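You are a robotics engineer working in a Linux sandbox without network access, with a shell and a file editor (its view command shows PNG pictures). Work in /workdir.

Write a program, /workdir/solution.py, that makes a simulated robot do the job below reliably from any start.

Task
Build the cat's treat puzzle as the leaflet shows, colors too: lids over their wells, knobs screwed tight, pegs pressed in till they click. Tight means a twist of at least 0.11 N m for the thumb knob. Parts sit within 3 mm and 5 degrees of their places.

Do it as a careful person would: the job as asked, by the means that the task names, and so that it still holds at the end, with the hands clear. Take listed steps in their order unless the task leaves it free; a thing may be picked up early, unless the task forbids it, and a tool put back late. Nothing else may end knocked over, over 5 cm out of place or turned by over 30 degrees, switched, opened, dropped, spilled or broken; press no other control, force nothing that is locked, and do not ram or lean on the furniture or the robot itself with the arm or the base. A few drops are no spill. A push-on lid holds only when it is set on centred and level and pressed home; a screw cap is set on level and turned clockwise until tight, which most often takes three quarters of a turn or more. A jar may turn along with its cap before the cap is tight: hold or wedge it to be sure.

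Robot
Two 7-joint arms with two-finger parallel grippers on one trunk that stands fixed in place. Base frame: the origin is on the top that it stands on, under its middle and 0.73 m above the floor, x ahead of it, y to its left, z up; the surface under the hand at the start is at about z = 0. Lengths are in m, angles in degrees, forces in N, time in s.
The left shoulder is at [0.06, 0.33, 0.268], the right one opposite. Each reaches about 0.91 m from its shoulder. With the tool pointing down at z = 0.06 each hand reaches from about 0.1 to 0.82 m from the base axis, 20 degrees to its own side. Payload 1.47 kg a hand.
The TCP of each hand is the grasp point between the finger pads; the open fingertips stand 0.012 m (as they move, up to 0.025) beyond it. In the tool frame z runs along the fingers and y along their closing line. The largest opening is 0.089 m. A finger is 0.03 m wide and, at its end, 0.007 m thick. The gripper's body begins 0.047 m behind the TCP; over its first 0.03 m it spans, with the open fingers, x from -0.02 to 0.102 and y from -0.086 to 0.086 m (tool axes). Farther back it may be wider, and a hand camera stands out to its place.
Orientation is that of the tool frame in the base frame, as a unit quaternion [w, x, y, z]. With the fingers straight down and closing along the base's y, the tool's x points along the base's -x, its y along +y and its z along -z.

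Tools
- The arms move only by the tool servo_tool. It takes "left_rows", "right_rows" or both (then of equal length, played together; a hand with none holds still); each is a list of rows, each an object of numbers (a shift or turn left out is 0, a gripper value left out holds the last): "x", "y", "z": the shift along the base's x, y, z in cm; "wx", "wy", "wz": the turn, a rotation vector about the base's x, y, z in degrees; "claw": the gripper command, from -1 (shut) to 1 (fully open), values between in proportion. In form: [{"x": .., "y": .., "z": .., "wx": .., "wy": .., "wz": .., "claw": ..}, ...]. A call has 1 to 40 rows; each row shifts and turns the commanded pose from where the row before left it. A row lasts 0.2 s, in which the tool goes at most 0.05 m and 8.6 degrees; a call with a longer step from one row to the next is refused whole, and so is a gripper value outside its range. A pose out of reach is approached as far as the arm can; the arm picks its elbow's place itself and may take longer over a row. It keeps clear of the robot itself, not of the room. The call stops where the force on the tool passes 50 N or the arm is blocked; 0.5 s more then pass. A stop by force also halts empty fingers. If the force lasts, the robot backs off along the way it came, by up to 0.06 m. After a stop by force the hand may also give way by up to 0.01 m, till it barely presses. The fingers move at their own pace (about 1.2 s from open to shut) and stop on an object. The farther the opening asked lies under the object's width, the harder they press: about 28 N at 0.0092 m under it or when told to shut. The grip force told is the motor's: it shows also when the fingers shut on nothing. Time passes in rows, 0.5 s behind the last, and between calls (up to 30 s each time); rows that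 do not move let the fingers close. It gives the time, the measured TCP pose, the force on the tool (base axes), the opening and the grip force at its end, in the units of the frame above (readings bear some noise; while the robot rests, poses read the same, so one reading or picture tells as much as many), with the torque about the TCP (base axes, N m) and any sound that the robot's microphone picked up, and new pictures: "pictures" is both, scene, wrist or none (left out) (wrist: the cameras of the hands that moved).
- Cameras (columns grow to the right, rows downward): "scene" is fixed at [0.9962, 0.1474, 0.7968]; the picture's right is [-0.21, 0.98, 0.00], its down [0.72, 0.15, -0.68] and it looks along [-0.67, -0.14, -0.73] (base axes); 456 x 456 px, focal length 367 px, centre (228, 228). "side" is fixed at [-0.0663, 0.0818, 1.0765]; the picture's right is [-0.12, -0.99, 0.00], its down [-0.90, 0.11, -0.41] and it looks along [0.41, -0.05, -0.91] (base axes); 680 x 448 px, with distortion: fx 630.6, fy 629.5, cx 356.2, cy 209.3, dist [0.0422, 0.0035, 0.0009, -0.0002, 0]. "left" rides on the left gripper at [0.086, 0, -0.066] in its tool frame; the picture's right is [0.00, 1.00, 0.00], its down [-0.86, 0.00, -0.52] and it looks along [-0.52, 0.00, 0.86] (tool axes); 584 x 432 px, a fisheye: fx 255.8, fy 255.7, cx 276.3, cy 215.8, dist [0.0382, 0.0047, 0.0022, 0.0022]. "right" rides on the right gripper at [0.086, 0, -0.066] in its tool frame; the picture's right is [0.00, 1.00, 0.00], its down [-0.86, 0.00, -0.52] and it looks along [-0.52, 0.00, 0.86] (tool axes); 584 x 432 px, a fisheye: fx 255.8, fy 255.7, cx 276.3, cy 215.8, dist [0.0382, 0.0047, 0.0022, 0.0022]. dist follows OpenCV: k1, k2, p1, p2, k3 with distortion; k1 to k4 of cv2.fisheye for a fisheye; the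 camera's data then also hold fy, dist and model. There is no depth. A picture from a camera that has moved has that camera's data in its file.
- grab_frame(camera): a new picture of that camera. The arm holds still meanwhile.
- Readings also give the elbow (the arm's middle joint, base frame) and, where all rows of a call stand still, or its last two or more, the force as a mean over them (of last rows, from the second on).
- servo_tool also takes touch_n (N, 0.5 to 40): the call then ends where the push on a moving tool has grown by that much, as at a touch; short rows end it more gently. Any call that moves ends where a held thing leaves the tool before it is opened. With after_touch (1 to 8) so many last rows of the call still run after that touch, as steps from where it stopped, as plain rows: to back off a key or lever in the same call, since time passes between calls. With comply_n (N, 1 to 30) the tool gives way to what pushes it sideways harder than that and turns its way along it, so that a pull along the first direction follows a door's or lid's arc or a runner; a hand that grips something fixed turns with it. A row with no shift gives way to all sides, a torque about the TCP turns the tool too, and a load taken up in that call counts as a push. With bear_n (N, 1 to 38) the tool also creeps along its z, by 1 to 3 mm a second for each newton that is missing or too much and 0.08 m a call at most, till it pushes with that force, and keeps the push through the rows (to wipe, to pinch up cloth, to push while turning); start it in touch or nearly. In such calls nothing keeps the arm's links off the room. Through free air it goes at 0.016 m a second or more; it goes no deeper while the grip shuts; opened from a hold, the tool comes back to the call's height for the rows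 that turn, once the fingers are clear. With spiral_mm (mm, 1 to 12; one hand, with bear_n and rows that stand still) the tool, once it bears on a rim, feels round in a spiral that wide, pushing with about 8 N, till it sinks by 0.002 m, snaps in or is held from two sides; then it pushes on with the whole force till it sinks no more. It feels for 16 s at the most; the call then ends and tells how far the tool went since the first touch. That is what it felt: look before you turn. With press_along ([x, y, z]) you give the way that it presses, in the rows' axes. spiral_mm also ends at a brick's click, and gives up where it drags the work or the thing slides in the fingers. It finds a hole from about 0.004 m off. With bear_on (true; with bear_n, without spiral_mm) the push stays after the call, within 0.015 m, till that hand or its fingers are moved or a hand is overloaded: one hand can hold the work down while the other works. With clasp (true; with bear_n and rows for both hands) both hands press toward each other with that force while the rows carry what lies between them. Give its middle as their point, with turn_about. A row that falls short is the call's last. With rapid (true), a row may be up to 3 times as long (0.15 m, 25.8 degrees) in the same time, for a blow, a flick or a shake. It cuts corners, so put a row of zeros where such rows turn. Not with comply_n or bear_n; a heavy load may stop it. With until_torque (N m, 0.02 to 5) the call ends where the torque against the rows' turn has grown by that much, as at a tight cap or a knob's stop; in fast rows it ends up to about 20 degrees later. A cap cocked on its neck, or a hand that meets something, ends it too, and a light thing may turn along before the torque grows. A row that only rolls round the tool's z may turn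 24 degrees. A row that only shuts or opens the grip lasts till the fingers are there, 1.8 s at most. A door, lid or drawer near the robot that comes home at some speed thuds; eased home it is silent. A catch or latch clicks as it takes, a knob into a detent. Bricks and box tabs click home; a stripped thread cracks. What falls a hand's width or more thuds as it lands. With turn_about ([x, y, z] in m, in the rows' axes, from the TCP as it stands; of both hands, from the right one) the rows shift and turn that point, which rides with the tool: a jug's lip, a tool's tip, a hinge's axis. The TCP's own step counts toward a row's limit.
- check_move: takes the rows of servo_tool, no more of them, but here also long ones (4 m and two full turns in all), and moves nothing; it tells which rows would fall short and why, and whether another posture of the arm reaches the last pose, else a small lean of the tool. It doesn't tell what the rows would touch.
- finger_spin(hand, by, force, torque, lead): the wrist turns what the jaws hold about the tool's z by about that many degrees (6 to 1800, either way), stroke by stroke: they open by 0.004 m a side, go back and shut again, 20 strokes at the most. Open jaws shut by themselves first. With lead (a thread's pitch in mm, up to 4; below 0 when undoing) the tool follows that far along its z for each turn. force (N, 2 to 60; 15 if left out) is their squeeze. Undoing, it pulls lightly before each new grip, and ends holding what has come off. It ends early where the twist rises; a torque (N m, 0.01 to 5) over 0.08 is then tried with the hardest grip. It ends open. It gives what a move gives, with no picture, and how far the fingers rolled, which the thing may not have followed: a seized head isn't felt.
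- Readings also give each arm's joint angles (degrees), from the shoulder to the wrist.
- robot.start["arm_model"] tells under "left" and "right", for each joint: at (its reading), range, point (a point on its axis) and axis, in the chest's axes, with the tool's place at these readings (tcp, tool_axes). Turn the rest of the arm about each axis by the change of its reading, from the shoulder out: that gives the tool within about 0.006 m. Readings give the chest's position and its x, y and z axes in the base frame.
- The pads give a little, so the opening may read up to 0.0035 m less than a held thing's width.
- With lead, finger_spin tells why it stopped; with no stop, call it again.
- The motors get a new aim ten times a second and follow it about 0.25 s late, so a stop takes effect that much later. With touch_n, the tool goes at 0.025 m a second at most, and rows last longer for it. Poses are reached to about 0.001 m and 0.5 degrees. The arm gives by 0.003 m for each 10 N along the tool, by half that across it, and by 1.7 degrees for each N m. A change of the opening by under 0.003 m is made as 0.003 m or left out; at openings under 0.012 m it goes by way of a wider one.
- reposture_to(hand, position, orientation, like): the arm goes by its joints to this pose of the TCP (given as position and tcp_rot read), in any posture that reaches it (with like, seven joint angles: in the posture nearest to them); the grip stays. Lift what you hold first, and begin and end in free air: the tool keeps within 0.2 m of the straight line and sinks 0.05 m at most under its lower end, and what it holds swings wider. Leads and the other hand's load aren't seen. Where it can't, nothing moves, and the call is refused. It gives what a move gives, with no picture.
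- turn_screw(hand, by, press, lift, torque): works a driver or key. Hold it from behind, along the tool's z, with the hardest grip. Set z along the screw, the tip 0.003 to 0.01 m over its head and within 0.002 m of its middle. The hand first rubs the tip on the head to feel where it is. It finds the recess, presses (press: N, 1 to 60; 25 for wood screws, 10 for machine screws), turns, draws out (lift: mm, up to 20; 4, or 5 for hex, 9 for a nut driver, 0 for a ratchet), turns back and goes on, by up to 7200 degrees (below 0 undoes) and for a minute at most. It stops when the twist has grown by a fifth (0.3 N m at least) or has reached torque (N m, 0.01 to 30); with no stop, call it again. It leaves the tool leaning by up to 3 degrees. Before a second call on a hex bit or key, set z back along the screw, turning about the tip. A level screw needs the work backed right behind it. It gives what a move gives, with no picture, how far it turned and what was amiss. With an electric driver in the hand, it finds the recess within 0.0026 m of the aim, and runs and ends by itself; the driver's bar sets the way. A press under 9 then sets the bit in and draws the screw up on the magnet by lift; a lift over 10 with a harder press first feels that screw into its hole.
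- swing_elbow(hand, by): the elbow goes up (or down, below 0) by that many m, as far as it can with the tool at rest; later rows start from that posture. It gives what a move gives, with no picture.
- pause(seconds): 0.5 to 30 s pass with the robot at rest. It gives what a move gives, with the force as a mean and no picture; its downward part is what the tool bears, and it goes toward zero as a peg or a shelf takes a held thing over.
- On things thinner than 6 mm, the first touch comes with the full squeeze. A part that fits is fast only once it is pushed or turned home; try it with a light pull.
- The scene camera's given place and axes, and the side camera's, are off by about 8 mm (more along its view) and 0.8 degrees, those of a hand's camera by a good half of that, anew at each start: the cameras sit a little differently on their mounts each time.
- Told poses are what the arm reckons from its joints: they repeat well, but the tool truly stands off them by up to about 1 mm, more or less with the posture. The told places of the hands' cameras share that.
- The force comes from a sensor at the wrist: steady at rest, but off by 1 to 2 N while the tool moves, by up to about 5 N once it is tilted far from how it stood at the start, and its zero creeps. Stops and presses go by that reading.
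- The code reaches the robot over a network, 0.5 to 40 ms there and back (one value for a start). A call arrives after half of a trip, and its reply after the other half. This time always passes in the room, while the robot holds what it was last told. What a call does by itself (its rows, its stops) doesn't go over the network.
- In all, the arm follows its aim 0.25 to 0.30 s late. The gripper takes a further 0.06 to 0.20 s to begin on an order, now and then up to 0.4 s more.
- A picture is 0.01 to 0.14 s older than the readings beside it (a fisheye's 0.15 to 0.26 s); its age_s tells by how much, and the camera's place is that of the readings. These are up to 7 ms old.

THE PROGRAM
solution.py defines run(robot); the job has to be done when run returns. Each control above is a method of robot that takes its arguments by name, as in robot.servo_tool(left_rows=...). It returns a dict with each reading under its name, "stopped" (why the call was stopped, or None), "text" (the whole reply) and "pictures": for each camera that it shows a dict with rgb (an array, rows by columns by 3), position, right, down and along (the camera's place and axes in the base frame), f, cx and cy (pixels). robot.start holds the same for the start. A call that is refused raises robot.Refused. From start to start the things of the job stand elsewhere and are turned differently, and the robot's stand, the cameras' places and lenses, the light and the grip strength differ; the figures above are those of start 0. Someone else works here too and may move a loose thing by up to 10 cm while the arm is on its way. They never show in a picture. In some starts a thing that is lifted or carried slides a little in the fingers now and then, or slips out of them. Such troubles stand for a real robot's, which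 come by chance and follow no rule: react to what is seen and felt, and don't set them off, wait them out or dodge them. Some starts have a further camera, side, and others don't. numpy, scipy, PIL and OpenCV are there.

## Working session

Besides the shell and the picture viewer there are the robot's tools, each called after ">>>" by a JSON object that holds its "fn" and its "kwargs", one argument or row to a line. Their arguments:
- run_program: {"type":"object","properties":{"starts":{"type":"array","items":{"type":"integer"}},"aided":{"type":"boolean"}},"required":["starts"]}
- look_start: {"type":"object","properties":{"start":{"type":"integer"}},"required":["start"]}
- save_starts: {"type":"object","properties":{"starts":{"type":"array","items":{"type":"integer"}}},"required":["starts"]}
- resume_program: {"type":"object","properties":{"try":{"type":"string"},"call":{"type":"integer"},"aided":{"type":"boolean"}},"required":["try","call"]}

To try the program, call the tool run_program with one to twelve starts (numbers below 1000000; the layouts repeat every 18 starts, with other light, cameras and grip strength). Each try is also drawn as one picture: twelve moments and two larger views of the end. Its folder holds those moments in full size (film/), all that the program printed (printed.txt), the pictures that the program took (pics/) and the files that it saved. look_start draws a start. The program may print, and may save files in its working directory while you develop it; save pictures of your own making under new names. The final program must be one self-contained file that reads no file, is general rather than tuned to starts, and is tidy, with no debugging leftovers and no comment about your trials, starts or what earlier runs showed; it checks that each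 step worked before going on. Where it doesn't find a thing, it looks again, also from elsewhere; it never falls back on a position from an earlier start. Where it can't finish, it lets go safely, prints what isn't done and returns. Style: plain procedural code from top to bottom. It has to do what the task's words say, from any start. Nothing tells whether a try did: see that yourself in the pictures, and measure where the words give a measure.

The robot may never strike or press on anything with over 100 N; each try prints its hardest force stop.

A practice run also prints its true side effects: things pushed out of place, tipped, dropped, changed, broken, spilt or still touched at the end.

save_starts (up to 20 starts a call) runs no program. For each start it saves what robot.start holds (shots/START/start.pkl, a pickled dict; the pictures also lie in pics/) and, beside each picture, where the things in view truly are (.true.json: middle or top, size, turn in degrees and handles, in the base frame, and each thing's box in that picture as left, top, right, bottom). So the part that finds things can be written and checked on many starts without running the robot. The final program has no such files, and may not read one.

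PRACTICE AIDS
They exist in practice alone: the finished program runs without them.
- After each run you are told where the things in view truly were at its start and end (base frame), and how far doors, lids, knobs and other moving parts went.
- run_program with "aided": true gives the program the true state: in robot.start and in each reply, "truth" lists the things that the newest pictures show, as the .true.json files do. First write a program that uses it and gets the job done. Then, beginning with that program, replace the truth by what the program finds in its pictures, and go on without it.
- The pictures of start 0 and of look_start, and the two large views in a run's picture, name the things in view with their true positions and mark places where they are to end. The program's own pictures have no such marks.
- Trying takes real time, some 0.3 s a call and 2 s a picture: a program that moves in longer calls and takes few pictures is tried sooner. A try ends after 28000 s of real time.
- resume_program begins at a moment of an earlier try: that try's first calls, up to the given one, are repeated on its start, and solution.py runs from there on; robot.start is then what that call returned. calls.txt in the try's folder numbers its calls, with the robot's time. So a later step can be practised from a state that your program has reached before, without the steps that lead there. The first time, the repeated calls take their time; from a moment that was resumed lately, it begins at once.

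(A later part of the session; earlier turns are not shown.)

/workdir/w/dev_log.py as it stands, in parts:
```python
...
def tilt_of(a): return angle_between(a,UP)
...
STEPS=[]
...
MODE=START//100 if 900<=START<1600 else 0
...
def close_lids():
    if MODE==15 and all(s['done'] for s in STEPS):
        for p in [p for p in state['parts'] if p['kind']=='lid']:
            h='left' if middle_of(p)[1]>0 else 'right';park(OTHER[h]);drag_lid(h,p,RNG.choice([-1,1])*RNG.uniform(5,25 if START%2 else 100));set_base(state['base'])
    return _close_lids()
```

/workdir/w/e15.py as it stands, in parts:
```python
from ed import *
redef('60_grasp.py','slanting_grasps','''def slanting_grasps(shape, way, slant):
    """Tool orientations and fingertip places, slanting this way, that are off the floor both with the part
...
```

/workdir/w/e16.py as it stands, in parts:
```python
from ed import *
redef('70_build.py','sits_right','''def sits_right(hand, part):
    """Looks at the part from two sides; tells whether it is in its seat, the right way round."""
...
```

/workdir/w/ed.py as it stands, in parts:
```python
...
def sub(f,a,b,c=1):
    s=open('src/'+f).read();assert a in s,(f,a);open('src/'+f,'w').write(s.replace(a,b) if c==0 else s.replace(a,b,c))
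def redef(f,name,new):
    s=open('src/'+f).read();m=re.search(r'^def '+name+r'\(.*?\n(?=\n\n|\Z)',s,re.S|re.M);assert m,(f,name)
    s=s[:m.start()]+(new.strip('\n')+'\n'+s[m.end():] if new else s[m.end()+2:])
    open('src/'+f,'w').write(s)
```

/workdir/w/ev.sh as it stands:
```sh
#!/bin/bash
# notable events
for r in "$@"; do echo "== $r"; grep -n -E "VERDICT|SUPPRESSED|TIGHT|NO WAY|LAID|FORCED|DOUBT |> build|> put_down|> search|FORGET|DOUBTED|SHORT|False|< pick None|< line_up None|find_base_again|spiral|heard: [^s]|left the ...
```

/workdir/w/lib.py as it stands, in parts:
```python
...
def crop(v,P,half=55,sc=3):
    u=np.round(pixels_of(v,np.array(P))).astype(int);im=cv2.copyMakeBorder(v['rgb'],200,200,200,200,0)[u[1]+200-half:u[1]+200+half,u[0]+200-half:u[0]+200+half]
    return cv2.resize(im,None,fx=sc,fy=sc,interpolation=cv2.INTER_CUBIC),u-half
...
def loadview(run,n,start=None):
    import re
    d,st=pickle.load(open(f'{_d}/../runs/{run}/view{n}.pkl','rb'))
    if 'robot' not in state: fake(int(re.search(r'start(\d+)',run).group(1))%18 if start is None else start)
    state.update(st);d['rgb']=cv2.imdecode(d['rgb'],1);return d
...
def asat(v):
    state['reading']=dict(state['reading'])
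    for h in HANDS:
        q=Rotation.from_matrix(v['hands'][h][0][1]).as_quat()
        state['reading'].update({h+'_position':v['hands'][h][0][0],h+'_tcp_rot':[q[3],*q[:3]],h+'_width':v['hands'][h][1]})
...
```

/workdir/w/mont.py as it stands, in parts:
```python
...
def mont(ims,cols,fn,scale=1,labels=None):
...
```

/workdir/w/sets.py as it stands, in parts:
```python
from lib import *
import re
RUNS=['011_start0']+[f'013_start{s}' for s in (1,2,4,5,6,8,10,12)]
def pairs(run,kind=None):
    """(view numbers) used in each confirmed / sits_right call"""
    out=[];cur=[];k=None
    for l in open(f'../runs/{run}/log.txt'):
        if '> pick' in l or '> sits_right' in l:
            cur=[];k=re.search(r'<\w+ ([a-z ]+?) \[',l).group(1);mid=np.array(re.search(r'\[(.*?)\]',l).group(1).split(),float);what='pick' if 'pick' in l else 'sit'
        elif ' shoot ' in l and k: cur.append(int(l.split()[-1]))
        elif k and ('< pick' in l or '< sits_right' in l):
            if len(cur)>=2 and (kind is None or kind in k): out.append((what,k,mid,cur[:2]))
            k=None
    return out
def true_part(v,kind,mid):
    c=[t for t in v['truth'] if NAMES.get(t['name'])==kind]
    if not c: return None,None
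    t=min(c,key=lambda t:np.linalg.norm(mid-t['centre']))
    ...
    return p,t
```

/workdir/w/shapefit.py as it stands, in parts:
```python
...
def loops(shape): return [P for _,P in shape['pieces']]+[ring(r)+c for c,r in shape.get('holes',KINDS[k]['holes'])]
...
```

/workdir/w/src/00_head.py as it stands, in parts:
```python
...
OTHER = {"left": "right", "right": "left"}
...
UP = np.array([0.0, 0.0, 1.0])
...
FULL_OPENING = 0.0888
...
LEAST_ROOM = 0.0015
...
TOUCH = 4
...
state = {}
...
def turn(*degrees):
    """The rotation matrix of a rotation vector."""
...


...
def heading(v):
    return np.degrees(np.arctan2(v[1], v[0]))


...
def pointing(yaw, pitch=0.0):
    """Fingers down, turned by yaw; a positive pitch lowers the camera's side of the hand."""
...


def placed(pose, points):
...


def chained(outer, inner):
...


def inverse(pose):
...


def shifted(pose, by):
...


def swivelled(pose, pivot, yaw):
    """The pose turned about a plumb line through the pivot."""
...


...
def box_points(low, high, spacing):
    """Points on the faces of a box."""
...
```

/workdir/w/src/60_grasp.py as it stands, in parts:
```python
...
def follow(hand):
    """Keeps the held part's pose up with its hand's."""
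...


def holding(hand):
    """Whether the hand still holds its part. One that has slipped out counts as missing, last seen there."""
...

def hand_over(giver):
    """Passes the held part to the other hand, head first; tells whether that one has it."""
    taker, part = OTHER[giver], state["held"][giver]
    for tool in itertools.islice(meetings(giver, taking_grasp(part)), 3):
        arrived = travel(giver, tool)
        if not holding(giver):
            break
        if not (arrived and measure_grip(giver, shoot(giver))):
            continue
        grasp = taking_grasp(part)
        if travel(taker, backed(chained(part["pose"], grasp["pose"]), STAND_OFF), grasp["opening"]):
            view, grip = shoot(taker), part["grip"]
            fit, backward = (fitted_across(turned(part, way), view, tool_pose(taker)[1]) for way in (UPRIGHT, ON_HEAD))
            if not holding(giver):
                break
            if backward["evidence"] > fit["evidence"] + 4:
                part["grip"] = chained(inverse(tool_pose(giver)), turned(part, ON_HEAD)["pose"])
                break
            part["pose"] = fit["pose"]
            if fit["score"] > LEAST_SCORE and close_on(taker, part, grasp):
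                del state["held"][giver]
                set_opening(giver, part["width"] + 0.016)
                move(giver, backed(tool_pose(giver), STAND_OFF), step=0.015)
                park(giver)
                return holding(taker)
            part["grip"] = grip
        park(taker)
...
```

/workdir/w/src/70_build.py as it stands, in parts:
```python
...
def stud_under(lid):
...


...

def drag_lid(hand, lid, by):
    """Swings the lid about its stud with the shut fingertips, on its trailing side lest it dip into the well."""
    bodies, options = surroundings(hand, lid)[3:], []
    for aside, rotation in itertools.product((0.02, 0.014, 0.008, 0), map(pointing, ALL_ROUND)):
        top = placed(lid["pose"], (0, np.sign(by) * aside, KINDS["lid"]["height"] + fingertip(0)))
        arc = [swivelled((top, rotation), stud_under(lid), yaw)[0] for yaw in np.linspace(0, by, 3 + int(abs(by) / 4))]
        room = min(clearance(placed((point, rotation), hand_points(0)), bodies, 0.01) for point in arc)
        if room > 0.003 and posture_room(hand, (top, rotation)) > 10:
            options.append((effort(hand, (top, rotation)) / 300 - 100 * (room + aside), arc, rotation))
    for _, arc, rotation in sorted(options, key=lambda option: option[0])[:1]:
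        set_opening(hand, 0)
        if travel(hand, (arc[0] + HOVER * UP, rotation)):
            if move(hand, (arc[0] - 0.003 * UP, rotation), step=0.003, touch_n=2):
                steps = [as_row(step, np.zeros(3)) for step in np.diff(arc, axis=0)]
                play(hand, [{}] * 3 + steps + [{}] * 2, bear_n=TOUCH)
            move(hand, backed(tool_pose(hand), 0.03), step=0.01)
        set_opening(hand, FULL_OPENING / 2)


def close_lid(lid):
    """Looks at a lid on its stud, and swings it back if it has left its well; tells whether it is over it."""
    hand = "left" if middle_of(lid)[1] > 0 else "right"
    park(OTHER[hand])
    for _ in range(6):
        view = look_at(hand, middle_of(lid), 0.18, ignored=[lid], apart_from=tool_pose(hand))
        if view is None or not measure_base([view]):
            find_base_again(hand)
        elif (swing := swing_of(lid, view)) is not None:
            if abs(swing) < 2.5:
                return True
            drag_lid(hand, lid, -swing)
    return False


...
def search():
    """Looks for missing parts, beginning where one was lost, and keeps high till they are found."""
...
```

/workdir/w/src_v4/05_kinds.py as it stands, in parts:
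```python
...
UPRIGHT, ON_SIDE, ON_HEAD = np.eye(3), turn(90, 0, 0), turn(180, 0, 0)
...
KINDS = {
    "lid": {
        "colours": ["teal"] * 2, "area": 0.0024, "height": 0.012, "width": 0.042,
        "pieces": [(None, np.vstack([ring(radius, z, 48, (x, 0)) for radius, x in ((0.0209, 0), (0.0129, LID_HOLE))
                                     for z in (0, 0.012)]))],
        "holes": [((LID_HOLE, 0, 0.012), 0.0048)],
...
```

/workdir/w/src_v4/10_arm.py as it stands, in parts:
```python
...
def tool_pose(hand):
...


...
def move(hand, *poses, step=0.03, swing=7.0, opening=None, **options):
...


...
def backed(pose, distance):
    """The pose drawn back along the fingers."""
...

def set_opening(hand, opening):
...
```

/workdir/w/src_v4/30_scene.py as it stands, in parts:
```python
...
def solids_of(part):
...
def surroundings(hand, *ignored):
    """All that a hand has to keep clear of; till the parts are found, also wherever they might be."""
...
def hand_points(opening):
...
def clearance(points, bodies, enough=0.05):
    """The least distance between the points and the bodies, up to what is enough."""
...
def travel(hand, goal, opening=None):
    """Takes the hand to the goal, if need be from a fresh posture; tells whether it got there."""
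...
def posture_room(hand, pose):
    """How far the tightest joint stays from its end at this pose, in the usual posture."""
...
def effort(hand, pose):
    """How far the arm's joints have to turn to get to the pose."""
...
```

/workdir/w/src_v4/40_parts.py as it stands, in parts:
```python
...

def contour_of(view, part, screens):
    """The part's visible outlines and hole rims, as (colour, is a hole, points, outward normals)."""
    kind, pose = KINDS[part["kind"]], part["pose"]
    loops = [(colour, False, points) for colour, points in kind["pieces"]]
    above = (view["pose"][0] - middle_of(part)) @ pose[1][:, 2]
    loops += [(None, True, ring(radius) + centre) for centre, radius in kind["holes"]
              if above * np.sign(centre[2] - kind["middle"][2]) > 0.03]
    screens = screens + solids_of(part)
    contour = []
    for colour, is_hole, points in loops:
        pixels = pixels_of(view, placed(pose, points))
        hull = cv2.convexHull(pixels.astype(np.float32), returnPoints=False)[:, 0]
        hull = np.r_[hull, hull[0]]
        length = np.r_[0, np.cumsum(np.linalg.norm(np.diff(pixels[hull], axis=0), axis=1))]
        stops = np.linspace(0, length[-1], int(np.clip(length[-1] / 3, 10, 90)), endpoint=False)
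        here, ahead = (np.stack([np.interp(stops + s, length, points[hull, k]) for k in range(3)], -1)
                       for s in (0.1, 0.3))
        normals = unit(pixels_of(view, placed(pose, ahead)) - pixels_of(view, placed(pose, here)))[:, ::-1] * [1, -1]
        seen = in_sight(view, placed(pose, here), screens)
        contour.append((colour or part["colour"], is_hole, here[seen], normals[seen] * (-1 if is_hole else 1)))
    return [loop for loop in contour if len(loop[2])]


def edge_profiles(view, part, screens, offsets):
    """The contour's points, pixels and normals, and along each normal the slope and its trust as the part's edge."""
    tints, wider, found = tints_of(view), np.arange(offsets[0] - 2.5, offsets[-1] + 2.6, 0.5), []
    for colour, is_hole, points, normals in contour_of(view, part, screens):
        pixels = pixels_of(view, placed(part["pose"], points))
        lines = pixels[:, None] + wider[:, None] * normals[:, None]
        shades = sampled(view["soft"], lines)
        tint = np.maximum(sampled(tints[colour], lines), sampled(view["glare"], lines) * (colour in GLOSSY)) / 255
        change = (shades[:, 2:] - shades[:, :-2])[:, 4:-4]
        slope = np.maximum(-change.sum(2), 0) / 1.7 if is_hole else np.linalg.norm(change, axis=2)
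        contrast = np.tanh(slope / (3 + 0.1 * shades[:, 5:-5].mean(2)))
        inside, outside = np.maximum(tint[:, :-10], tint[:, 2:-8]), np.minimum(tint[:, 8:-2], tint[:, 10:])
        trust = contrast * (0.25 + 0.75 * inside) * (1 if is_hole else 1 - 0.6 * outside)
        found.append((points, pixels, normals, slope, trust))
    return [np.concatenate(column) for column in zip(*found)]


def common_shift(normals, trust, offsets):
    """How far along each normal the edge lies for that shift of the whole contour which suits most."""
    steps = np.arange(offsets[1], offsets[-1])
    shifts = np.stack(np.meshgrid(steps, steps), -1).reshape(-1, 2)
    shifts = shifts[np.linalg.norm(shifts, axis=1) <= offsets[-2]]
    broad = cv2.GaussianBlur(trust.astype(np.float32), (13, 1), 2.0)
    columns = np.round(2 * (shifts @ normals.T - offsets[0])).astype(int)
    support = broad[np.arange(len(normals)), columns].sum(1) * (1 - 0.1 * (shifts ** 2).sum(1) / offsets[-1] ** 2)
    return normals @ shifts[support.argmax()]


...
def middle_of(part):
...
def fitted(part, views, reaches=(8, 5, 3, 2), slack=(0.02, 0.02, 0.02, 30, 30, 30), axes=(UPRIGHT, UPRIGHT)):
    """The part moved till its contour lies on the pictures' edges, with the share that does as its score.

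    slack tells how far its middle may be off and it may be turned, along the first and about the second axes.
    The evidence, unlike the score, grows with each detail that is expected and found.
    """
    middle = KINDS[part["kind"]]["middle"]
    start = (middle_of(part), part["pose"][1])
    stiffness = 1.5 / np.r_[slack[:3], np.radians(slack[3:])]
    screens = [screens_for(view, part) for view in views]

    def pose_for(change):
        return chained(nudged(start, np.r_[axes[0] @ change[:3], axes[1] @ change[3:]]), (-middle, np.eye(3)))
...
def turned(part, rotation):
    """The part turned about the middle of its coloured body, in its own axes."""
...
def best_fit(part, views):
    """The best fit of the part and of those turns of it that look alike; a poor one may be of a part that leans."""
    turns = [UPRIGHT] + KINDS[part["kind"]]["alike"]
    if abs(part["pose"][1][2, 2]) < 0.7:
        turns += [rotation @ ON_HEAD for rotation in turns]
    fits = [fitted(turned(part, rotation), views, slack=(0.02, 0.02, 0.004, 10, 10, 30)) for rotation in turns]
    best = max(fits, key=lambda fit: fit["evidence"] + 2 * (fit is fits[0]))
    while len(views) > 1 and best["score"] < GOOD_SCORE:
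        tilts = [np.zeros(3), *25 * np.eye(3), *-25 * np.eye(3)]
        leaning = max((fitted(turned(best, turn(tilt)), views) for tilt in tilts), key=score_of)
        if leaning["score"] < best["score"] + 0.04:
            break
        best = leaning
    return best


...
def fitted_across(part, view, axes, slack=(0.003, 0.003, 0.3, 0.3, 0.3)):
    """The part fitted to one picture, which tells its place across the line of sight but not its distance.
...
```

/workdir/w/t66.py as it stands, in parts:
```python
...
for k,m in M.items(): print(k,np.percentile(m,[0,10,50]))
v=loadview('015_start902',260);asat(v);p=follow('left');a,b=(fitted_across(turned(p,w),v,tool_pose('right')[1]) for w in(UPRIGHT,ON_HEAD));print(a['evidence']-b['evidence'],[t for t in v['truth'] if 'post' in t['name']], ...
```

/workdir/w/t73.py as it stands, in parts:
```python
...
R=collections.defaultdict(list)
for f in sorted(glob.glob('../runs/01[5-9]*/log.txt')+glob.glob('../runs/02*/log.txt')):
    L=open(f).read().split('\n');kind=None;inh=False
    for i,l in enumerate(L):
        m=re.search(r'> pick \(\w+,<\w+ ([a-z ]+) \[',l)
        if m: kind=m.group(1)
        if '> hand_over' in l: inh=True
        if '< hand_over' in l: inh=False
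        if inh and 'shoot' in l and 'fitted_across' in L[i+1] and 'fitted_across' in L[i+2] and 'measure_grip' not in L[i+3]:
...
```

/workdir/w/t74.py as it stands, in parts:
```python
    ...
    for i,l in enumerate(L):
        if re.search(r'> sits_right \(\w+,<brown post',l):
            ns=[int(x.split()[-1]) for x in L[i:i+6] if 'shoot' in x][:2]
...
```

```bash
cd /workdir/w; cat > t75.py <<'EOF'
from sets import *
import glob,re,sets,lib,sys,inspect
G=fitted.__globals__
mode=sys.argv[1]
src=open('src/40_parts.py').read();src=src[src.index('def contour_of'):src.index('def common_shift')]
if 'A' in mode:
    src=src.replace('contour.append((colour or part["colour"], is_hole,','contour.append((colour or part["colour"], is_hole or 2*(part["kind"]=="post" and points[:,2].min()>0.05),').replace('/ 1.7 if is_hole else','/ 1.7 if is_hole==1 else')
if 'B' in mode:
    src=src.replace('    screens = screens + solids_of(part)','    if part["kind"]=="post" and above>0.03: loops.append((None,True,box_points((-0.01,-0.0053,0.1),(0.01,0.0053,0.1),1)))\n    screens = screens + solids_of(part)')
exec(src,G)
ims=[];out=[]
for f in sorted(glob.glob('../runs/01[5-9]*/log.txt')):
    L=open(f).read().split('\n');run=f.split('/')[2];kind=None;inh=False
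    for i,l in enumerate(L):
        m=re.search(r'> pick \(\w+,<\w+ ([a-z ]+) \[',l)
        if m: kind=m.group(1)
        if '> hand_over' in l: inh=True
        if '< hand_over' in l: inh=False
        if inh and kind=='post' and 'shoot' in l and '> close_on' in ''.join(L[i:i+4]):
            n=int(l.split()[-1]);v=loadview(run,n);asat(v);p=follow(OTHER[v['hand']]);ax=tool_pose(v['hand'])[1]
            e=[round(fitted_across(turned(p,r),v,ax)['evidence']) for r in (UPRIGHT,turn(0,0,90),ON_HEAD,turn(0,0,90)@ON_HEAD)]
            print(run,n,e);ims.append(crop(v,middle_of(p),70,2)[0])
        if re.search(r'> sits_right \(\w+,<brown post',l) and run!='015_start902':
            ns=[int(x.split()[-1]) for x in L[i:i+6] if 'shoot' in x][:2]
            V=[loadview(run,n) for n in ns];v=V[-1];asat(v)
            p=min([p for p in state['parts'] if p['kind']=='post'],key=lambda p:np.linalg.norm(middle_of(p)-V[0]['hands'][v['hand']][0][0]))
            e=[round(fitted(turned(p,r),V,slack=(0.02,0.02,0.004,10,10,30))['evidence']) for r in (UPRIGHT,turn(0,0,90),ON_HEAD)];out.append((e[0]-e[1],e[0]-e[2]))
print(*out);mont(ims,4,'v.png',1)
EOF
for m in 0 A B AB; do echo $m; python3 t75.py $m; done
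```

```text
0
015_start902 176 [3, -3, -3, -3]
017_start1204 40 [39, 29, 26, 30]
018_start1205 37 [36, 26, 28, 29]
019_start1205 40 [36, 26, 28, 30]
019_start1208 36 [33, 22, 29, 29]
019_start1212 36 [27, 26, 30, 27]
(24, -10) (18, -4) (23, -5) (21, 2) (25, -3) (22, 5) (22, -7) (17, -2) (23, 1) (17, -1) (26, -4) (21, -6) (19, -6) (18, -1) (22, -7) (16, -1) (17, -11) (-22, -13) (23, -8) (22, -9) (27, 1) (19, -10) (15, -5) (16, -6) (20, 1) (19, -8) (5, -21)
A
015_start902 176 [19, 1, -4, -3]
017_start1204 40 [45, 33, 27, 30]
018_start1205 37 [42, 28, 28, 29]
019_start1205 40 [40, 31, 28, 31]
019_start1208 36 [39, 25, 28, 30]
019_start1212 36 [35, 28, 30, 27]
(25, 2) (25, 12) (23, 4) (18, 8) (27, 9) (29, 19) (29, 9) (21, 9) (24, 15) (20, 14) (31, 10) (30, 10) (23, 5) (20, 9) (22, 7) (17, 6) (32, 9) (-27, -8) (24, -2) (31, 8) (30, 13) (23, 2) (7, -7) (18, 4) (21, 8) (20, 4) (9, -9)
B
015_start902 176 [-2, -11, -3, -3]
017_start1204 40 [35, 21, 26, 30]
018_start1205 37 [30, 21, 28, 29]
019_start1205 40 [27, 18, 28, 30]
019_start1208 36 [32, 16, 29, 29]
019_start1212 36 [17, 17, 30, 27]
(26, -15) (23, -7) (24, -12) (17, -5) (32, -6) (28, 3) (32, -6) (12, -11) (30, 0) (24, -5) (31, -8) (26, -10) (25, -8) (12, -9) (27, -11) (16, -7) (32, -15) (-25, -20) (18, -15) (29, -9) (22, -7) (22, -15) (18, -14) (18, -9) (12, -9) (19, -13) (2, -31)
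AB
015_start902 176 [11, -6, -4, -3]
017_start1204 40 [41, 24, 27, 30]
018_start1205 37 [37, 23, 28, 29]
019_start1205 40 [31, 23, 28, 31]
019_start1208 36 [40, 20, 28, 30]
019_start1212 36 [27, 19, 30, 27]
(26, -5) (27, 8) (25, -2) (14, 5) (36, 6) (34, 17) (37, 9) (15, 0) (32, 13) (29, 12) (38, 8) (30, 6) (29, 4) (15, 0) (32, 4) (18, 1) (34, 0) (-31, -15) (18, -8) (36, 7) (25, 7) (27, -3) (22, -8) (21, 2) (12, -1) (22, -2) (20, -7)
```

View /workdir/w/v.png

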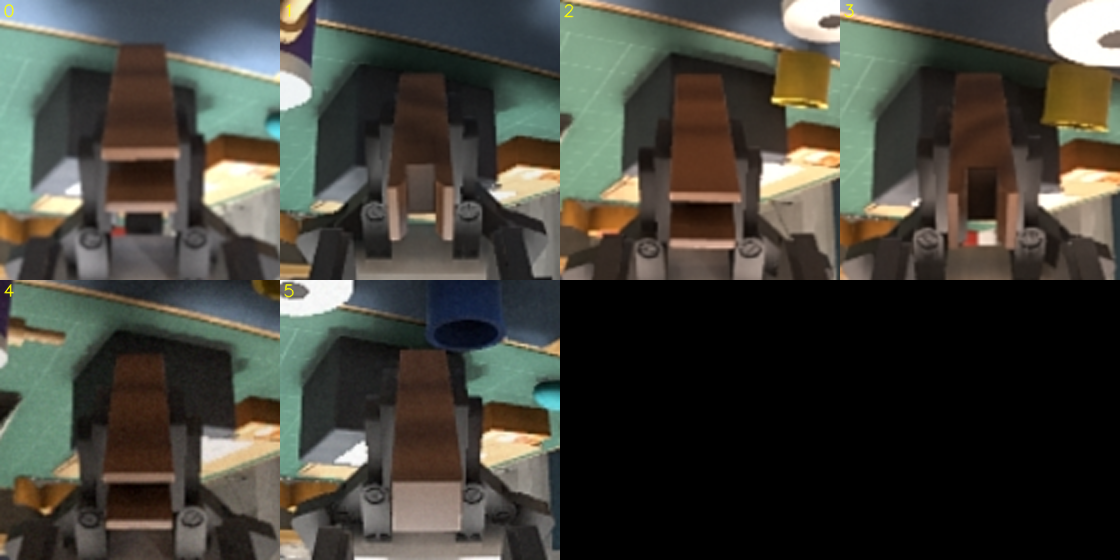

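```bash
cd /workdir/w; cat > t76.py <<'EOF'
from sets import *
import glob,re,collections
R=collections.defaultdict(list)
for f in sorted(glob.glob('../runs/01[5-9]*/log.txt')):
    L=open(f).read().split('\n');run=f.split('/')[2];kind=None;inh=False
    for i,l in enumerate(L):
        m=re.search(r'> pick \(\w+,<\w+ ([a-z ]+) \[',l)
        if m: kind=m.group(1)
        if '> hand_over' in l: inh=True
        if '< hand_over' in l: inh=False
        if inh and 'shoot' in l and '> close_on' in ''.join(L[i:i+4]):
            n=int(l.split()[-1]);v=loadview(run,n);asat(v);p=follow(OTHER[v['hand']]);ax=tool_pose(v['hand'])[1]
            e=[round(fitted_across(turned(p,r),v,ax)['evidence']) for r in (UPRIGHT,ON_HEAD)]
            R[kind].append((e[0]-e[1],run,n))
for k,v in sorted(R.items()): print(k,len(v),[a[0] for a in sorted(v)],sorted(v)[:2])
EOF
python3 t76.py
```

```text
cup 9 [6, 9, 17, 18, 28, 34, 34, 42, 49] [(6, '018_start1410', 71), (9, '018_start1405', 67)]
drum 6 [49, 56, 58, 65, 67, 75] [(49, '019_start1212', 47), (56, '018_start1205', 48)]
post 6 [-3, 4, 6, 8, 8, 13] [(-3, '019_start1212', 36), (4, '019_start1208', 36)]
short peg 18 [0, 0, 0, 1, 1, 2, 2, 2, 3, 3, 4, 4, 4, 4, 4, 5, 6, 7] [(0, '015_start7', 68), (0, '018_start1501', 74)]
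tall peg 19 [1, 3, 3, 3, 3, 3, 4, 4, 4, 4, 5, 5, 5, 6, 6, 7, 9, 9, 10] [(1, '018_start1501', 90), (3, '015_start13', 80)]
```

```bash
cd /workdir/w; cat > e17.py <<'EOF'
from ed import *
redef('70_build.py','drag_lid','''def lid_pushes(hand, lid, by):
    """Clear ways to push the lid round its stud with the side of the shut fingers: (cost, the tool's poses)."""
    points, bodies = hand_points(0), surroundings(hand, lid)[3:]
    for way, yaw, lean in itertools.product((90, 110, 130), range(0, 360, 90), (0, 15, 30)):
        outward = lid["pose"][1] @ turn(0, 0, np.sign(by) * way)[:, 0]
        tool = (lid["pose"][0] + 0.045 * outward, turn(lean * np.cross(outward, UP)) @ pointing(heading(outward) + yaw))
        tool = shifted(tool, (tool[0][2] + 0.005 - placed(tool, points)[:, 2].min()) * UP)
        for _ in range(4):
            tool = shifted(tool, -clearance(placed(tool, points), solids_of(lid)) * outward)
        beside = shifted(tool, 0.003 * outward)
        poses = [backed(beside, 0.03), beside] + [swivelled(tool, stud_under(lid), by * k / 3) for k in range(4)]
        room = min(clearance(placed(pose, points), bodies, 0.008) for pose in poses)
        if room > LEAST_ROOM and min(posture_room(hand, beside), posture_room(hand, poses[-1])) > 10:
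            yield effort(hand, beside) / 300 + (way + lean) / 100 - 200 * room, poses


def push_lid(hand, lid, by):
    for _, (over, beside, *arc) in sorted(lid_pushes(hand, lid, by), key=lambda option: option[0])[:1]:
        set_opening(hand, 0)
        if travel(hand, over):
            if not move(hand, beside, step=0.004, touch_n=TOUCH):
                move(hand, *arc, step=0.002, touch_n=TOUCH)
                move(hand, shifted(tool_pose(hand), beside[0] - arc[0][0]))
            move(hand, backed(tool_pose(hand), 0.03), step=0.01)
        set_opening(hand, FULL_OPENING / 2)
''')
sub('70_build.py','drag_lid(hand, lid, -swing)','push_lid(hand, lid, np.clip(-swing, -40, 40))')
sub('70_build.py','and swings it back if it has left','and pushes it back if it has left')
sub('60_grasp.py','''def hand_over(giver):''','''def foot_first(part, view, axes):
    """Whether the picture shows the part the other way round. A peg's foot is hidden, and was plain to see before."""
    ways = [UPRIGHT] if "peg" in part["kind"] else [UPRIGHT, ON_HEAD, *KINDS[part["kind"]]["alike"]]
    return max(ways, key=lambda way: fitted_across(turned(part, way), view, axes)["evidence"])[2, 2] < 0


def hand_over(giver):''')
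sub('60_grasp.py','''            fit, backward = (fitted_across(turned(part, way), view, tool_pose(taker)[1]) for way in (UPRIGHT, ON_HEAD))
            if not holding(giver):
                break
            if backward["evidence"] > fit["evidence"] + 4:
                part["grip"] = chained(inverse(tool_pose(giver)), turned(part, ON_HEAD)["pose"])
                break
''','''            if not holding(giver):
                break
            if foot_first(part, view, tool_pose(taker)[1]):
                part.update(grip=chained(inverse(tool_pose(giver)), turned(part, ON_HEAD)["pose"]), ends_known=True)
                break
            fit = fitted_across(part, view, tool_pose(taker)[1])
''')
sub('40_parts.py','''    if abs(part["pose"][1][2, 2]) < 0.7:
        turns +=''','''    if abs(part["pose"][1][2, 2]) < 0.7 and not part.get("ends_known"):
        turns +=''')
EOF
python3 e17.py; sed -i 's/drag_lid/push_lid/g; s/RNG.uniform(5,25 if START%2 else 100)/RNG.uniform(6,20 if START%2 else 40)/' dev_log.py
python3 - <<'EOF'
s=open('/workdir/w/dev_log.py').read()
s=s.replace("if MODE==15 and all(s['done'] for s in STEPS):","if MODE==15 and all(s['done'] for s in STEPS):")
open('/workdir/w/dev_log.py','w').write(s)
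EOF
./mk.sh dev_log.py
cat > t77.py <<'EOF'
from sets import *
import glob
n=max(int(f.split('view')[-1][:-4]) for f in glob.glob('../runs/018_start1501/view*.pkl'))
v=loadview('018_start1501',n);asat(v)
print([p['kind'] for p in state['parts'] if 'seat' not in p])
for lid in [p for p in state['parts'] if p['kind']=='lid']:
    home=chained(state['base'],lid['seat'])
    for s in(-30,-20,-12,-6,6,12,20,30):
        lid['pose']=swivelled(home,stud_under(lid),s);t=time.process_time()
        O=sorted(lid_pushes('left',lid,-s),key=lambda o:o[0]);print(s,len(O),round(time.process_time()-t,1),O and (round(O[0][0],2),round(180-tilt_of(O[0][1][1][1][:,2]))),end=' | ')
    lid['pose']=home;print()
EOF
python3 t77.py
```

```text
[]
-30 0 0.5 [] | -20 0 0.5 [] | -12 3 0.5 (np.float64(0.19), 0) | -6 5 0.5 (-0.13, 0) | 6 0 0.5 [] | 12 0 0.5 [] | 20 0 0.5 [] | 30 0 0.5 [] | 
-30 0 0.5 [] | -20 3 0.5 (np.float64(0.6), 0) | -12 13 0.5 (np.float64(-0.12), 0) | -6 19 0.6 (-0.08, 0) | 6 9 0.6 (np.float64(-0.25), 15) | 12 5 0.6 (-0.21, 30) | 20 5 0.5 (np.float64(0.35), 30) | 30 0 0.5 [] | 
```

>>> {"fn": "run_program", "kwargs": {
  "starts": [1502,1504,1509,1511,1212],
  "aided": true
}}

```text
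start 1502: the program ran to its end; ended at 740 s after 258 calls; force stops 0; side effects: none; picture: runs/020_start1502/film.png
truly, at the start (base frame, m): treat cup middle [0.26, 0.246, 0.028], turned 83.0 degrees; treat cup middle [0.301, 0.316, 0.028], turned -11.0 degrees; treat cup middle [0.207, 0.416, 0.028], turned -112.0 degrees; swivel lid middle [0.552, -0.194, 0.014], turned -1.0 degrees; swivel lid middle [0.387, -0.289, 0.015], turned 161.0 degrees; forked post middle [0.475, 0.35, 0.059], turned -90.0 degrees; forked post middle [0.475, 0.28, 0.059], turned -90.0 degrees; tipping drum middle [0.386, 0.331, 0.045], turned -70.0 degrees; tall peg middle [0.415, -0.14, 0.018], turned 91.0 degrees; short peg middle [0.346, -0.368, 0.013], turned -132.0 degrees; short peg middle [0.435, -0.212, 0.018], turned 167.0 degrees; tall peg middle [0.555, -0.229, 0.015], turned 52.0 degrees; thumb knob middle [0.196, -0.055, 0.019], turned -68.0 degrees; thumb knob middle [0.306, -0.321, 0.019], turned -76.0 degrees; puzzle base middle [0.365, 0.05, 0.033], turned -90.0 degrees; blue project board middle [0.36, 0.05, 0.013], turned -90.0 degrees
truly, at the end (base frame, m): treat cup middle [0.26, 0.246, 0.028], turned 83.0 degrees; treat cup middle [0.301, 0.316, 0.028], turned -11.0 degrees; treat cup middle [0.207, 0.416, 0.028], turned -112.0 degrees; swivel lid middle [0.368, 0.05, 0.04], turned -88.0 degrees; swivel lid middle [0.368, 0.147, 0.04], turned -90.0 degrees; forked post middle [0.475, 0.35, 0.059], turned -90.0 degrees; forked post middle [0.475, 0.28, 0.059], turned -90.0 degrees; tipping drum middle [0.386, 0.331, 0.045], turned -70.0 degrees; tall peg middle [0.415, -0.14, 0.018], turned 91.0 degrees; short peg middle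 [0.346, -0.369, 0.013], turned -133.0 degrees; short peg middle [0.435, -0.212, 0.018], turned 167.0 degrees; tall peg middle [0.585, -0.179, 0.009], turned 62.0 degrees; thumb knob middle [0.368, 0.171, 0.057], turned -103.0 degrees; thumb knob middle [0.367, 0.074, 0.057], turned -150.0 degrees; red shorts middle [0.303, -0.529, 0.034], its own corners (two of the hem, then the upper outer ends) [[0.258, -0.519, 0.001], [0.267, -0.648, 0.001], [0.371, -0.648, 0.005], [0.397, -0.499, 0.002]], the middle of its top edge [0.324, -0.605, 0.001], 18% lying open; address label middle [0.24, 0.56, 0.077], turned -90.0 degrees

start 1504: the program ran to its end; ended at 710 s after 242 calls; force stops 0; side effects: none; picture: runs/020_start1504/film.png
truly, at the start (base frame, m): treat cup middle [0.189, 0.264, 0.028], turned 174.0 degrees; treat cup middle [0.236, 0.399, 0.028], turned -20.0 degrees; treat cup middle [0.15, 0.071, 0.028], turned -23.0 degrees; swivel lid middle [0.315, -0.242, 0.015], turned 162.0 degrees; swivel lid middle [0.357, -0.325, 0.015], turned 41.0 degrees; forked post middle [0.425, 0.3, 0.059], turned -90.0 degrees; forked post middle [0.425, 0.23, 0.059], turned -90.0 degrees; tipping drum middle [0.347, 0.301, 0.045], turned -90.0 degrees; tall peg middle [0.473, 0.078, 0.018], turned 47.0 degrees; short peg middle [0.521, -0.336, 0.009], turned 14.0 degrees; short peg middle [0.486, -0.253, 0.018], turned 129.0 degrees; tall peg middle [0.517, -0.464, 0.009], turned -72.0 degrees; thumb knob middle [0.179, -0.199, 0.019], turned -164.0 degrees; thumb knob middle [0.235, -0.335, 0.019], turned 149.0 degrees; puzzle base middle [0.315, 0.0, 0.033], turned -90.0 degrees; treat puzzle leaflet middle [0.607, 0.0, 0.133],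 turned -90.0 degrees
truly, at the end (base frame, m): treat cup middle [0.189, 0.264, 0.028], turned 174.0 degrees; treat cup middle [0.236, 0.399, 0.028], turned -20.0 degrees; treat cup middle [0.15, 0.071, 0.028], turned -23.0 degrees; swivel lid middle [0.316, 0.001, 0.04], turned -90.0 degrees; swivel lid middle [0.316, 0.098, 0.04], turned -90.0 degrees; forked post middle [0.425, 0.3, 0.059], turned -90.0 degrees; forked post middle [0.425, 0.23, 0.059], turned -90.0 degrees; tipping drum middle [0.347, 0.301, 0.045], turned -90.0 degrees; tall peg middle [0.474, 0.079, 0.018], turned 52.0 degrees; short peg middle [0.521, -0.336, 0.009], turned 14.0 degrees; short peg middle [0.486, -0.253, 0.018], turned 129.0 degrees; tall peg middle [0.517, -0.464, 0.009], turned -72.0 degrees; thumb knob middle [0.316, 0.122, 0.057], turned -144.0 degrees; thumb knob middle [0.317, 0.025, 0.057], turned -144.0 degrees; address label middle [0.19, 0.51, 0.077], turned -90.0 degrees; label feeder middle [0.216, 0.51, 0.04], turned -90.0 degrees

start 1509: the program ran to its end; ended at 1300 s after 626 calls; force stops 0; side effects: none; picture: runs/020_start1509/film.png
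truly, at the start (base frame, m): treat cup middle [0.228, -0.049, 0.028], turned 100.0 degrees; treat cup middle [0.193, 0.266, 0.028], turned 94.0 degrees; treat cup middle [0.215, 0.059, 0.028], turned 130.0 degrees; swivel lid middle [0.41, -0.198, 0.015], turned 131.0 degrees; swivel lid middle [0.537, -0.35, 0.015], turned -55.0 degrees; forked post middle [0.475, 0.35, 0.059], turned -90.0 degrees; forked post middle [0.475, 0.28, 0.059], turned -90.0 degrees; tipping drum middle [0.335, 0.335, 0.045], turned 11.0 degrees; tall peg middle [0.517, -0.122, 0.018], turned 154.0 degrees; short peg middle [0.318, -0.382, 0.009], turned 74.0 degrees; short peg middle [0.511, -0.236, 0.018], turned 171.0 degrees; tall peg middle [0.557, -0.254, 0.015], turned -32.0 degrees; thumb knob middle [0.187, 0.134, 0.019], turned -161.0 degrees; thumb knob middle [0.236, -0.292, 0.019], turned 47.0 degrees; puzzle base middle [0.365, 0.05, 0.033], turned -90.0 degrees; blue project board middle [0.36, 0.05, 0.013], turned -90.0 degrees
truly, at the end (base frame, m): treat cup middle [0.304, 0.151, 0.039], turned 132.0 degrees; treat cup middle [0.304, 0.07, 0.039], turned -81.0 degrees; treat cup middle [0.303, -0.01, 0.039], turned 131.0 degrees; swivel lid middle [0.368, 0.148, 0.04], turned -90.0 degrees; swivel lid middle [0.367, 0.052, 0.04], turned -92.0 degrees; forked post middle [0.434, 0.082, 0.07], turned -90.0 degrees; forked post middle [0.433, 0.162, 0.07], turned -90.0 degrees; tipping drum middle [0.434, 0.123, 0.096], turned 90.0 degrees; tall peg middle [0.437, 0.01, 0.056], turned -109.0 degrees; short peg middle [0.437, -0.07, 0.047], turned -29.0 degrees; short peg middle [0.405, -0.03, 0.047], turned -125.0 degrees; tall peg middle [0.37, -0.07, 0.056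], turned 176.0 degrees; thumb knob middle [0.368, 0.172, 0.057], turned 121.0 degrees; thumb knob middle [0.367, 0.075, 0.057], turned 60.0 degrees; red shorts middle [0.303, -0.529, 0.034], its own corners (two of the hem, then the upper outer ends) [[0.258, -0.519, 0.001], [0.267, -0.648, 0.001], [0.371, -0.648, 0.005], [0.397, -0.499, 0.002]], the middle of its top edge [0.324, -0.605, 0.001], 18% lying open; address label middle [0.24, 0.56, 0.077], turned -90.0 degrees

start 1511: the program ran to its end; ended at 1236 s after 571 calls; force stops 0; side effects: kitten label feed is still touched; kitten label is still touched; picture: runs/020_start1511/film.png
truly, at the start (base frame, m): treat cup middle [0.212, 0.23, 0.028], turned 18.0 degrees; treat cup middle [0.229, 0.409, 0.026], turned -113.0 degrees; treat cup middle [0.201, 0.149, 0.028], turned -33.0 degrees; swivel lid middle [0.346, -0.228, 0.015], turned -69.0 degrees; swivel lid middle [0.419, -0.365, 0.015], turned -154.0 degrees; forked post middle [0.475, 0.3, 0.059], turned -90.0 degrees; forked post middle [0.475, 0.23, 0.059], turned -90.0 degrees; tipping drum middle [0.327, 0.261, 0.045], turned 141.0 degrees; tall peg middle [0.493, -0.009, 0.018], turned -175.0 degrees; short peg middle [0.439, -0.278, 0.018], turned 170.0 degrees; short peg middle [0.53, -0.284, 0.018], turned 107.0 degrees; tall peg middle [0.524, -0.382, 0.018], turned 96.0 degrees; thumb knob middle [0.191, -0.086, 0.019], turned 36.0 degrees; thumb knob middle [0.299, -0.372, 0.019], turned 46.0 degrees; puzzle base middle [0.365, 0.0, 0.033], turned -90.0 degrees; blue project board middle [0.36, 0.0, 0.013], turned -90.0 degrees
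truly, at the end (base frame, m): treat cup middle [0.301, 0.1, 0.039], turned -84.0 degrees; treat cup middle [0.302, 0.019, 0.039], turned 148.0 degrees; treat cup middle [0.303, -0.061, 0.039], turned 34.0 degrees; swivel lid middle [0.366, 0.098, 0.04], turned -90.0 degrees; swivel lid middle [0.366, 0.0, 0.04], turned -90.0 degrees; forked post middle [0.432, 0.031, 0.07], turned -90.0 degrees; forked post middle [0.432, 0.112, 0.07], turned -90.0 degrees; tipping drum middle [0.432, 0.072, 0.096], turned 90.0 degrees; tall peg middle [0.37, -0.121, 0.056], turned -154.0 degrees; short peg middle [0.404, -0.08, 0.047], turned -103.0 degrees; short peg middle [0.437, -0.12, 0.047], turned -141.0 degrees; tall peg middle [0.436, -0.04, 0.056], turned 152.0 degrees; thumb knob middle [0.365, 0.121, 0.057], turned 13.0 degrees; thumb knob middle [0.366, 0.024, 0.057], turned 79.0 degrees; puzzle base middle [0.364, -0.001, 0.033], turned -90.0 degrees; blue project board middle [0.36, 0.0, 0.013], turned -90.0 degrees

start 1212: the program ran to its end; ended at 426 s after 253 calls; force stops 0; side effects: none; picture: runs/020_start1212/film.png
truly, at the start (base frame, m): treat cup middle [0.218, 0.038, 0.028], turned 48.0 degrees; treat cup middle [0.197, 0.316, 0.028], turned 135.0 degrees; treat cup middle [0.285, 0.386, 0.028], turned 70.0 degrees; swivel lid middle [0.375, -0.179, 0.015], turned -90.0 degrees; swivel lid middle [0.34, -0.325, 0.015], turned -157.0 degrees; forked post middle [0.475, 0.35, 0.059], turned -90.0 degrees; forked post middle [0.475, 0.28, 0.059], turned -90.0 degrees; tipping drum middle [0.393, 0.32, 0.045], turned -90.0 degrees; tall peg middle [0.517, 0.028, 0.018], turned 128.0 degrees; short peg middle [0.441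, -0.285, 0.018], turned 98.0 degrees; short peg middle [0.523, -0.304, 0.018], turned -179.0 degrees; tall peg middle [0.588, -0.348, 0.009], turned 174.0 degrees; thumb knob middle [0.232, -0.194, 0.019], turned -15.0 degrees; thumb knob middle [0.22, -0.292, 0.019], turned -88.0 degrees; puzzle base middle [0.365, 0.05, 0.033], turned -90.0 degrees; treat puzzle leaflet middle [0.657, 0.05, 0.133], turned -90.0 degrees
truly, at the end (base frame, m): treat cup middle [0.218, 0.038, 0.028], turned 48.0 degrees; treat cup middle [0.197, 0.316, 0.028], turned 135.0 degrees; treat cup middle [0.285, 0.386, 0.028], turned 70.0 degrees; swivel lid middle [0.375, -0.179, 0.015], turned -90.0 degrees; swivel lid middle [0.34, -0.325, 0.015], turned -157.0 degrees; forked post middle [0.433, 0.082, 0.07], turned 90.0 degrees; forked post middle [0.433, 0.162, 0.07], turned -90.0 degrees; tipping drum middle [0.433, 0.123, 0.096], turned -90.0 degrees; tall peg middle [0.515, 0.028, 0.018], turned -177.0 degrees; short peg middle [0.439, -0.285, 0.018], turned 172.0 degrees; short peg middle [0.523, -0.301, 0.018], turned 100.0 degrees; tall peg middle [0.588, -0.348, 0.009], turned 174.0 degrees; thumb knob middle [0.232, -0.194, 0.019], turned -15.0 degrees; thumb knob middle [0.22, -0.292, 0.019], turned -88.0 degrees; red shorts middle [0.303, -0.529, 0.034], its own corners (two of the hem, then the upper outer ends) [[0.258, -0.519, 0.001], [0.267, -0.648, 0.001], [0.371, -0.648, 0.005], [0.397, -0.499, 0.002]], the middle of its top edge [0.324, -0.605, 0.001], 18% lying open; address label middle [0.24, 0.56, 0.077], turned -90.0 degrees
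```

View /workdir/runs/020_start1511/film.png

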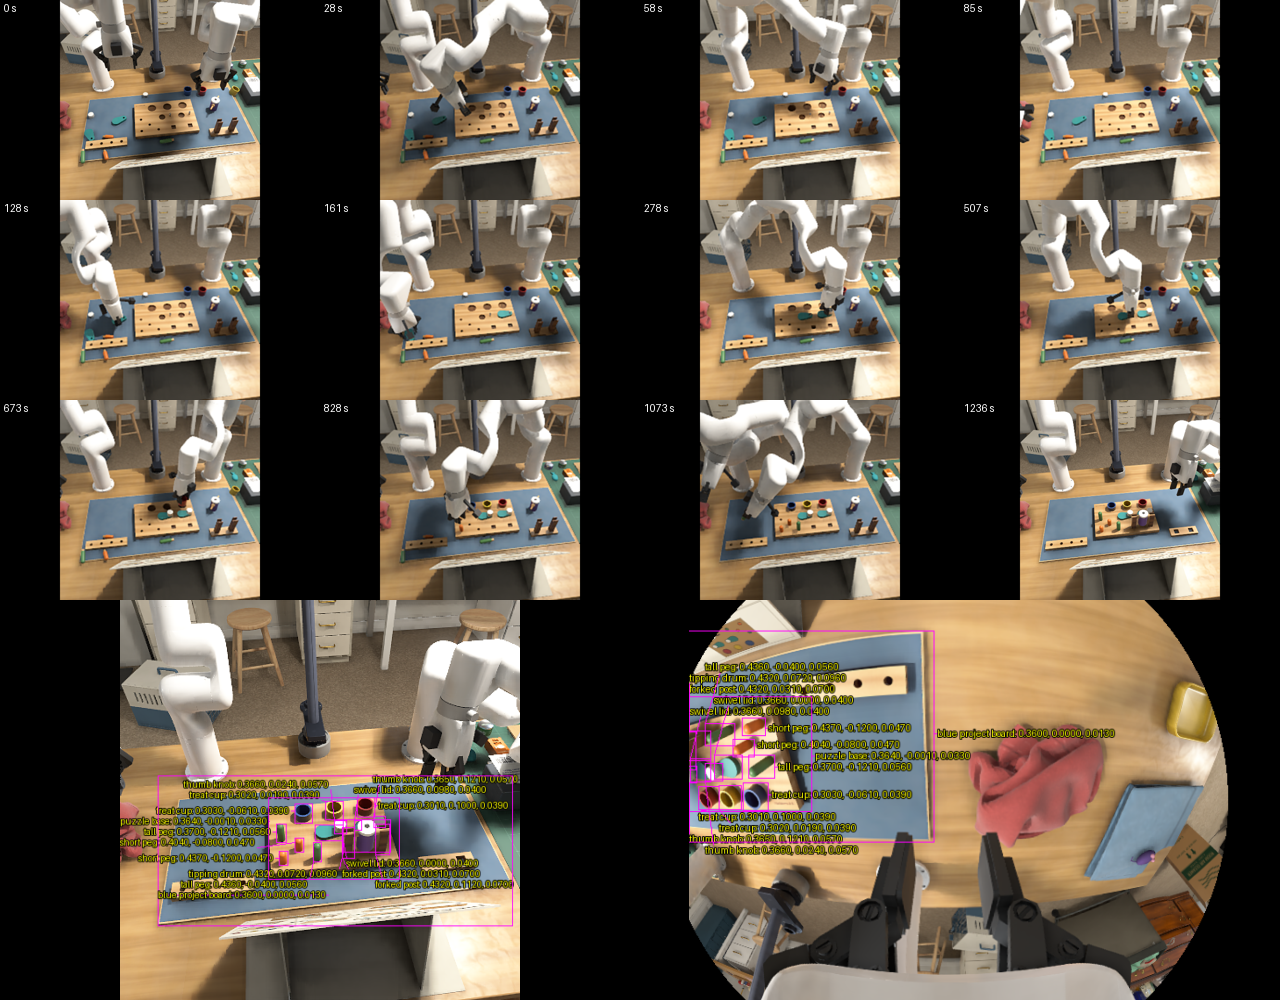

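```bash
cd /workdir/w; ./ev.sh 020_start1511 020_start1509 | cut -c1-200 | head -50; tail -5 ../runs/020_start1511/log.txt | cut -c1-250; tail -4 ../runs/020_start1511/calls.txt | cut -c1-400
```

```text
== 020_start1511
249: 166 613.2 > build (<step cup red [-0.062 0.1 -0.014]>)
   270: 178 640.4 > put_down (left,<step cup red [-0.062 0.1 -0.014]>)
490: 309 842.7 > build (<step short peg orange [ 0.04 -0.08 
   511: 322 865.9 > put_down (right,<step short peg orange [ 0.04 -0.08 -0.012]>)
838: 532 1174.5 > build (<step drum white [0.068 0.072 0.025
   924: 570 1236.3  left {} [0.3603 0.2349 0.1987] F [-0.3 -0.3 -0.5] w 0.0441 left hand out of reach, approached as far as the arm can: row 12 (row 12: 
   925: 571 1236.3 VERDICT OK [] []
== 020_start1509
142: 112 194.0 > build (<step knob white [0.002 0.122 0.013]
   150: 115 202.0 doubt DOUBT <white knob [ 0.2354 -0.292 0.0197] tilt2.2 yaw0.5>
   151: 115 202.0 confirmed False <white knob [ 0.2354 -0.292 0.0197] tilt2.2 yaw0.5>
   152: 115 202.0 < pick None  
   153: 115 202.0 > search ()
   156: 123 213.5 FORGET <white knob [ 0.2354 -0.292 0.0197] tilt2.2 yaw0.5>
212: 153 430.7 > build (<step knob white [0.002 0.025 0.013]
   233: 164 452.9 > put_down (right,<step knob white [0.002 0.025 0.013]>)
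342: 223 680.9 > build (<step cup yellow [-0.062 0.02 -0.014
   363: 236 707.4 > put_down (left,<step cup yellow [-0.062 0.02 -0.014]>)
544: 346 874.1 > build (<step short peg orange [ 0.04 -0.08 
   547: 346 874.1 < build False  
862: 529 1143.4 > build (<step short peg orange [ 0.04 -0.08
   883: 541 1164.7 > put_down (right,<step short peg orange [ 0.04 -0.08 -0.012]>)
   992: 626 1300.3 VERDICT OK [] []
 569 1232.3   swing_of -1.9278142515297532
 569 1232.3 < close_lid True cpu0.8 
 570 1236.3 * servo_tool left {} [0.3603 0.2349 0.1987] F [-0.3 -0.3 -0.5] w 0.0441 left hand out of reach, approached as far as the arm can: row 12 (row 12: joint 2, 7 at its end (1 is at the shoulder); short by 0.018 m and 8.0 degrees) / the left f
 571 1236.3 VERDICT OK [] []
 571 1236.3 CWD /workdir/runs/020_start1511 maxrss 248
568 1232.3 s pause
569 1232.4 s grab_frame
570 1236.3 s servo_tool
571 1236.3 s grab_frame
```

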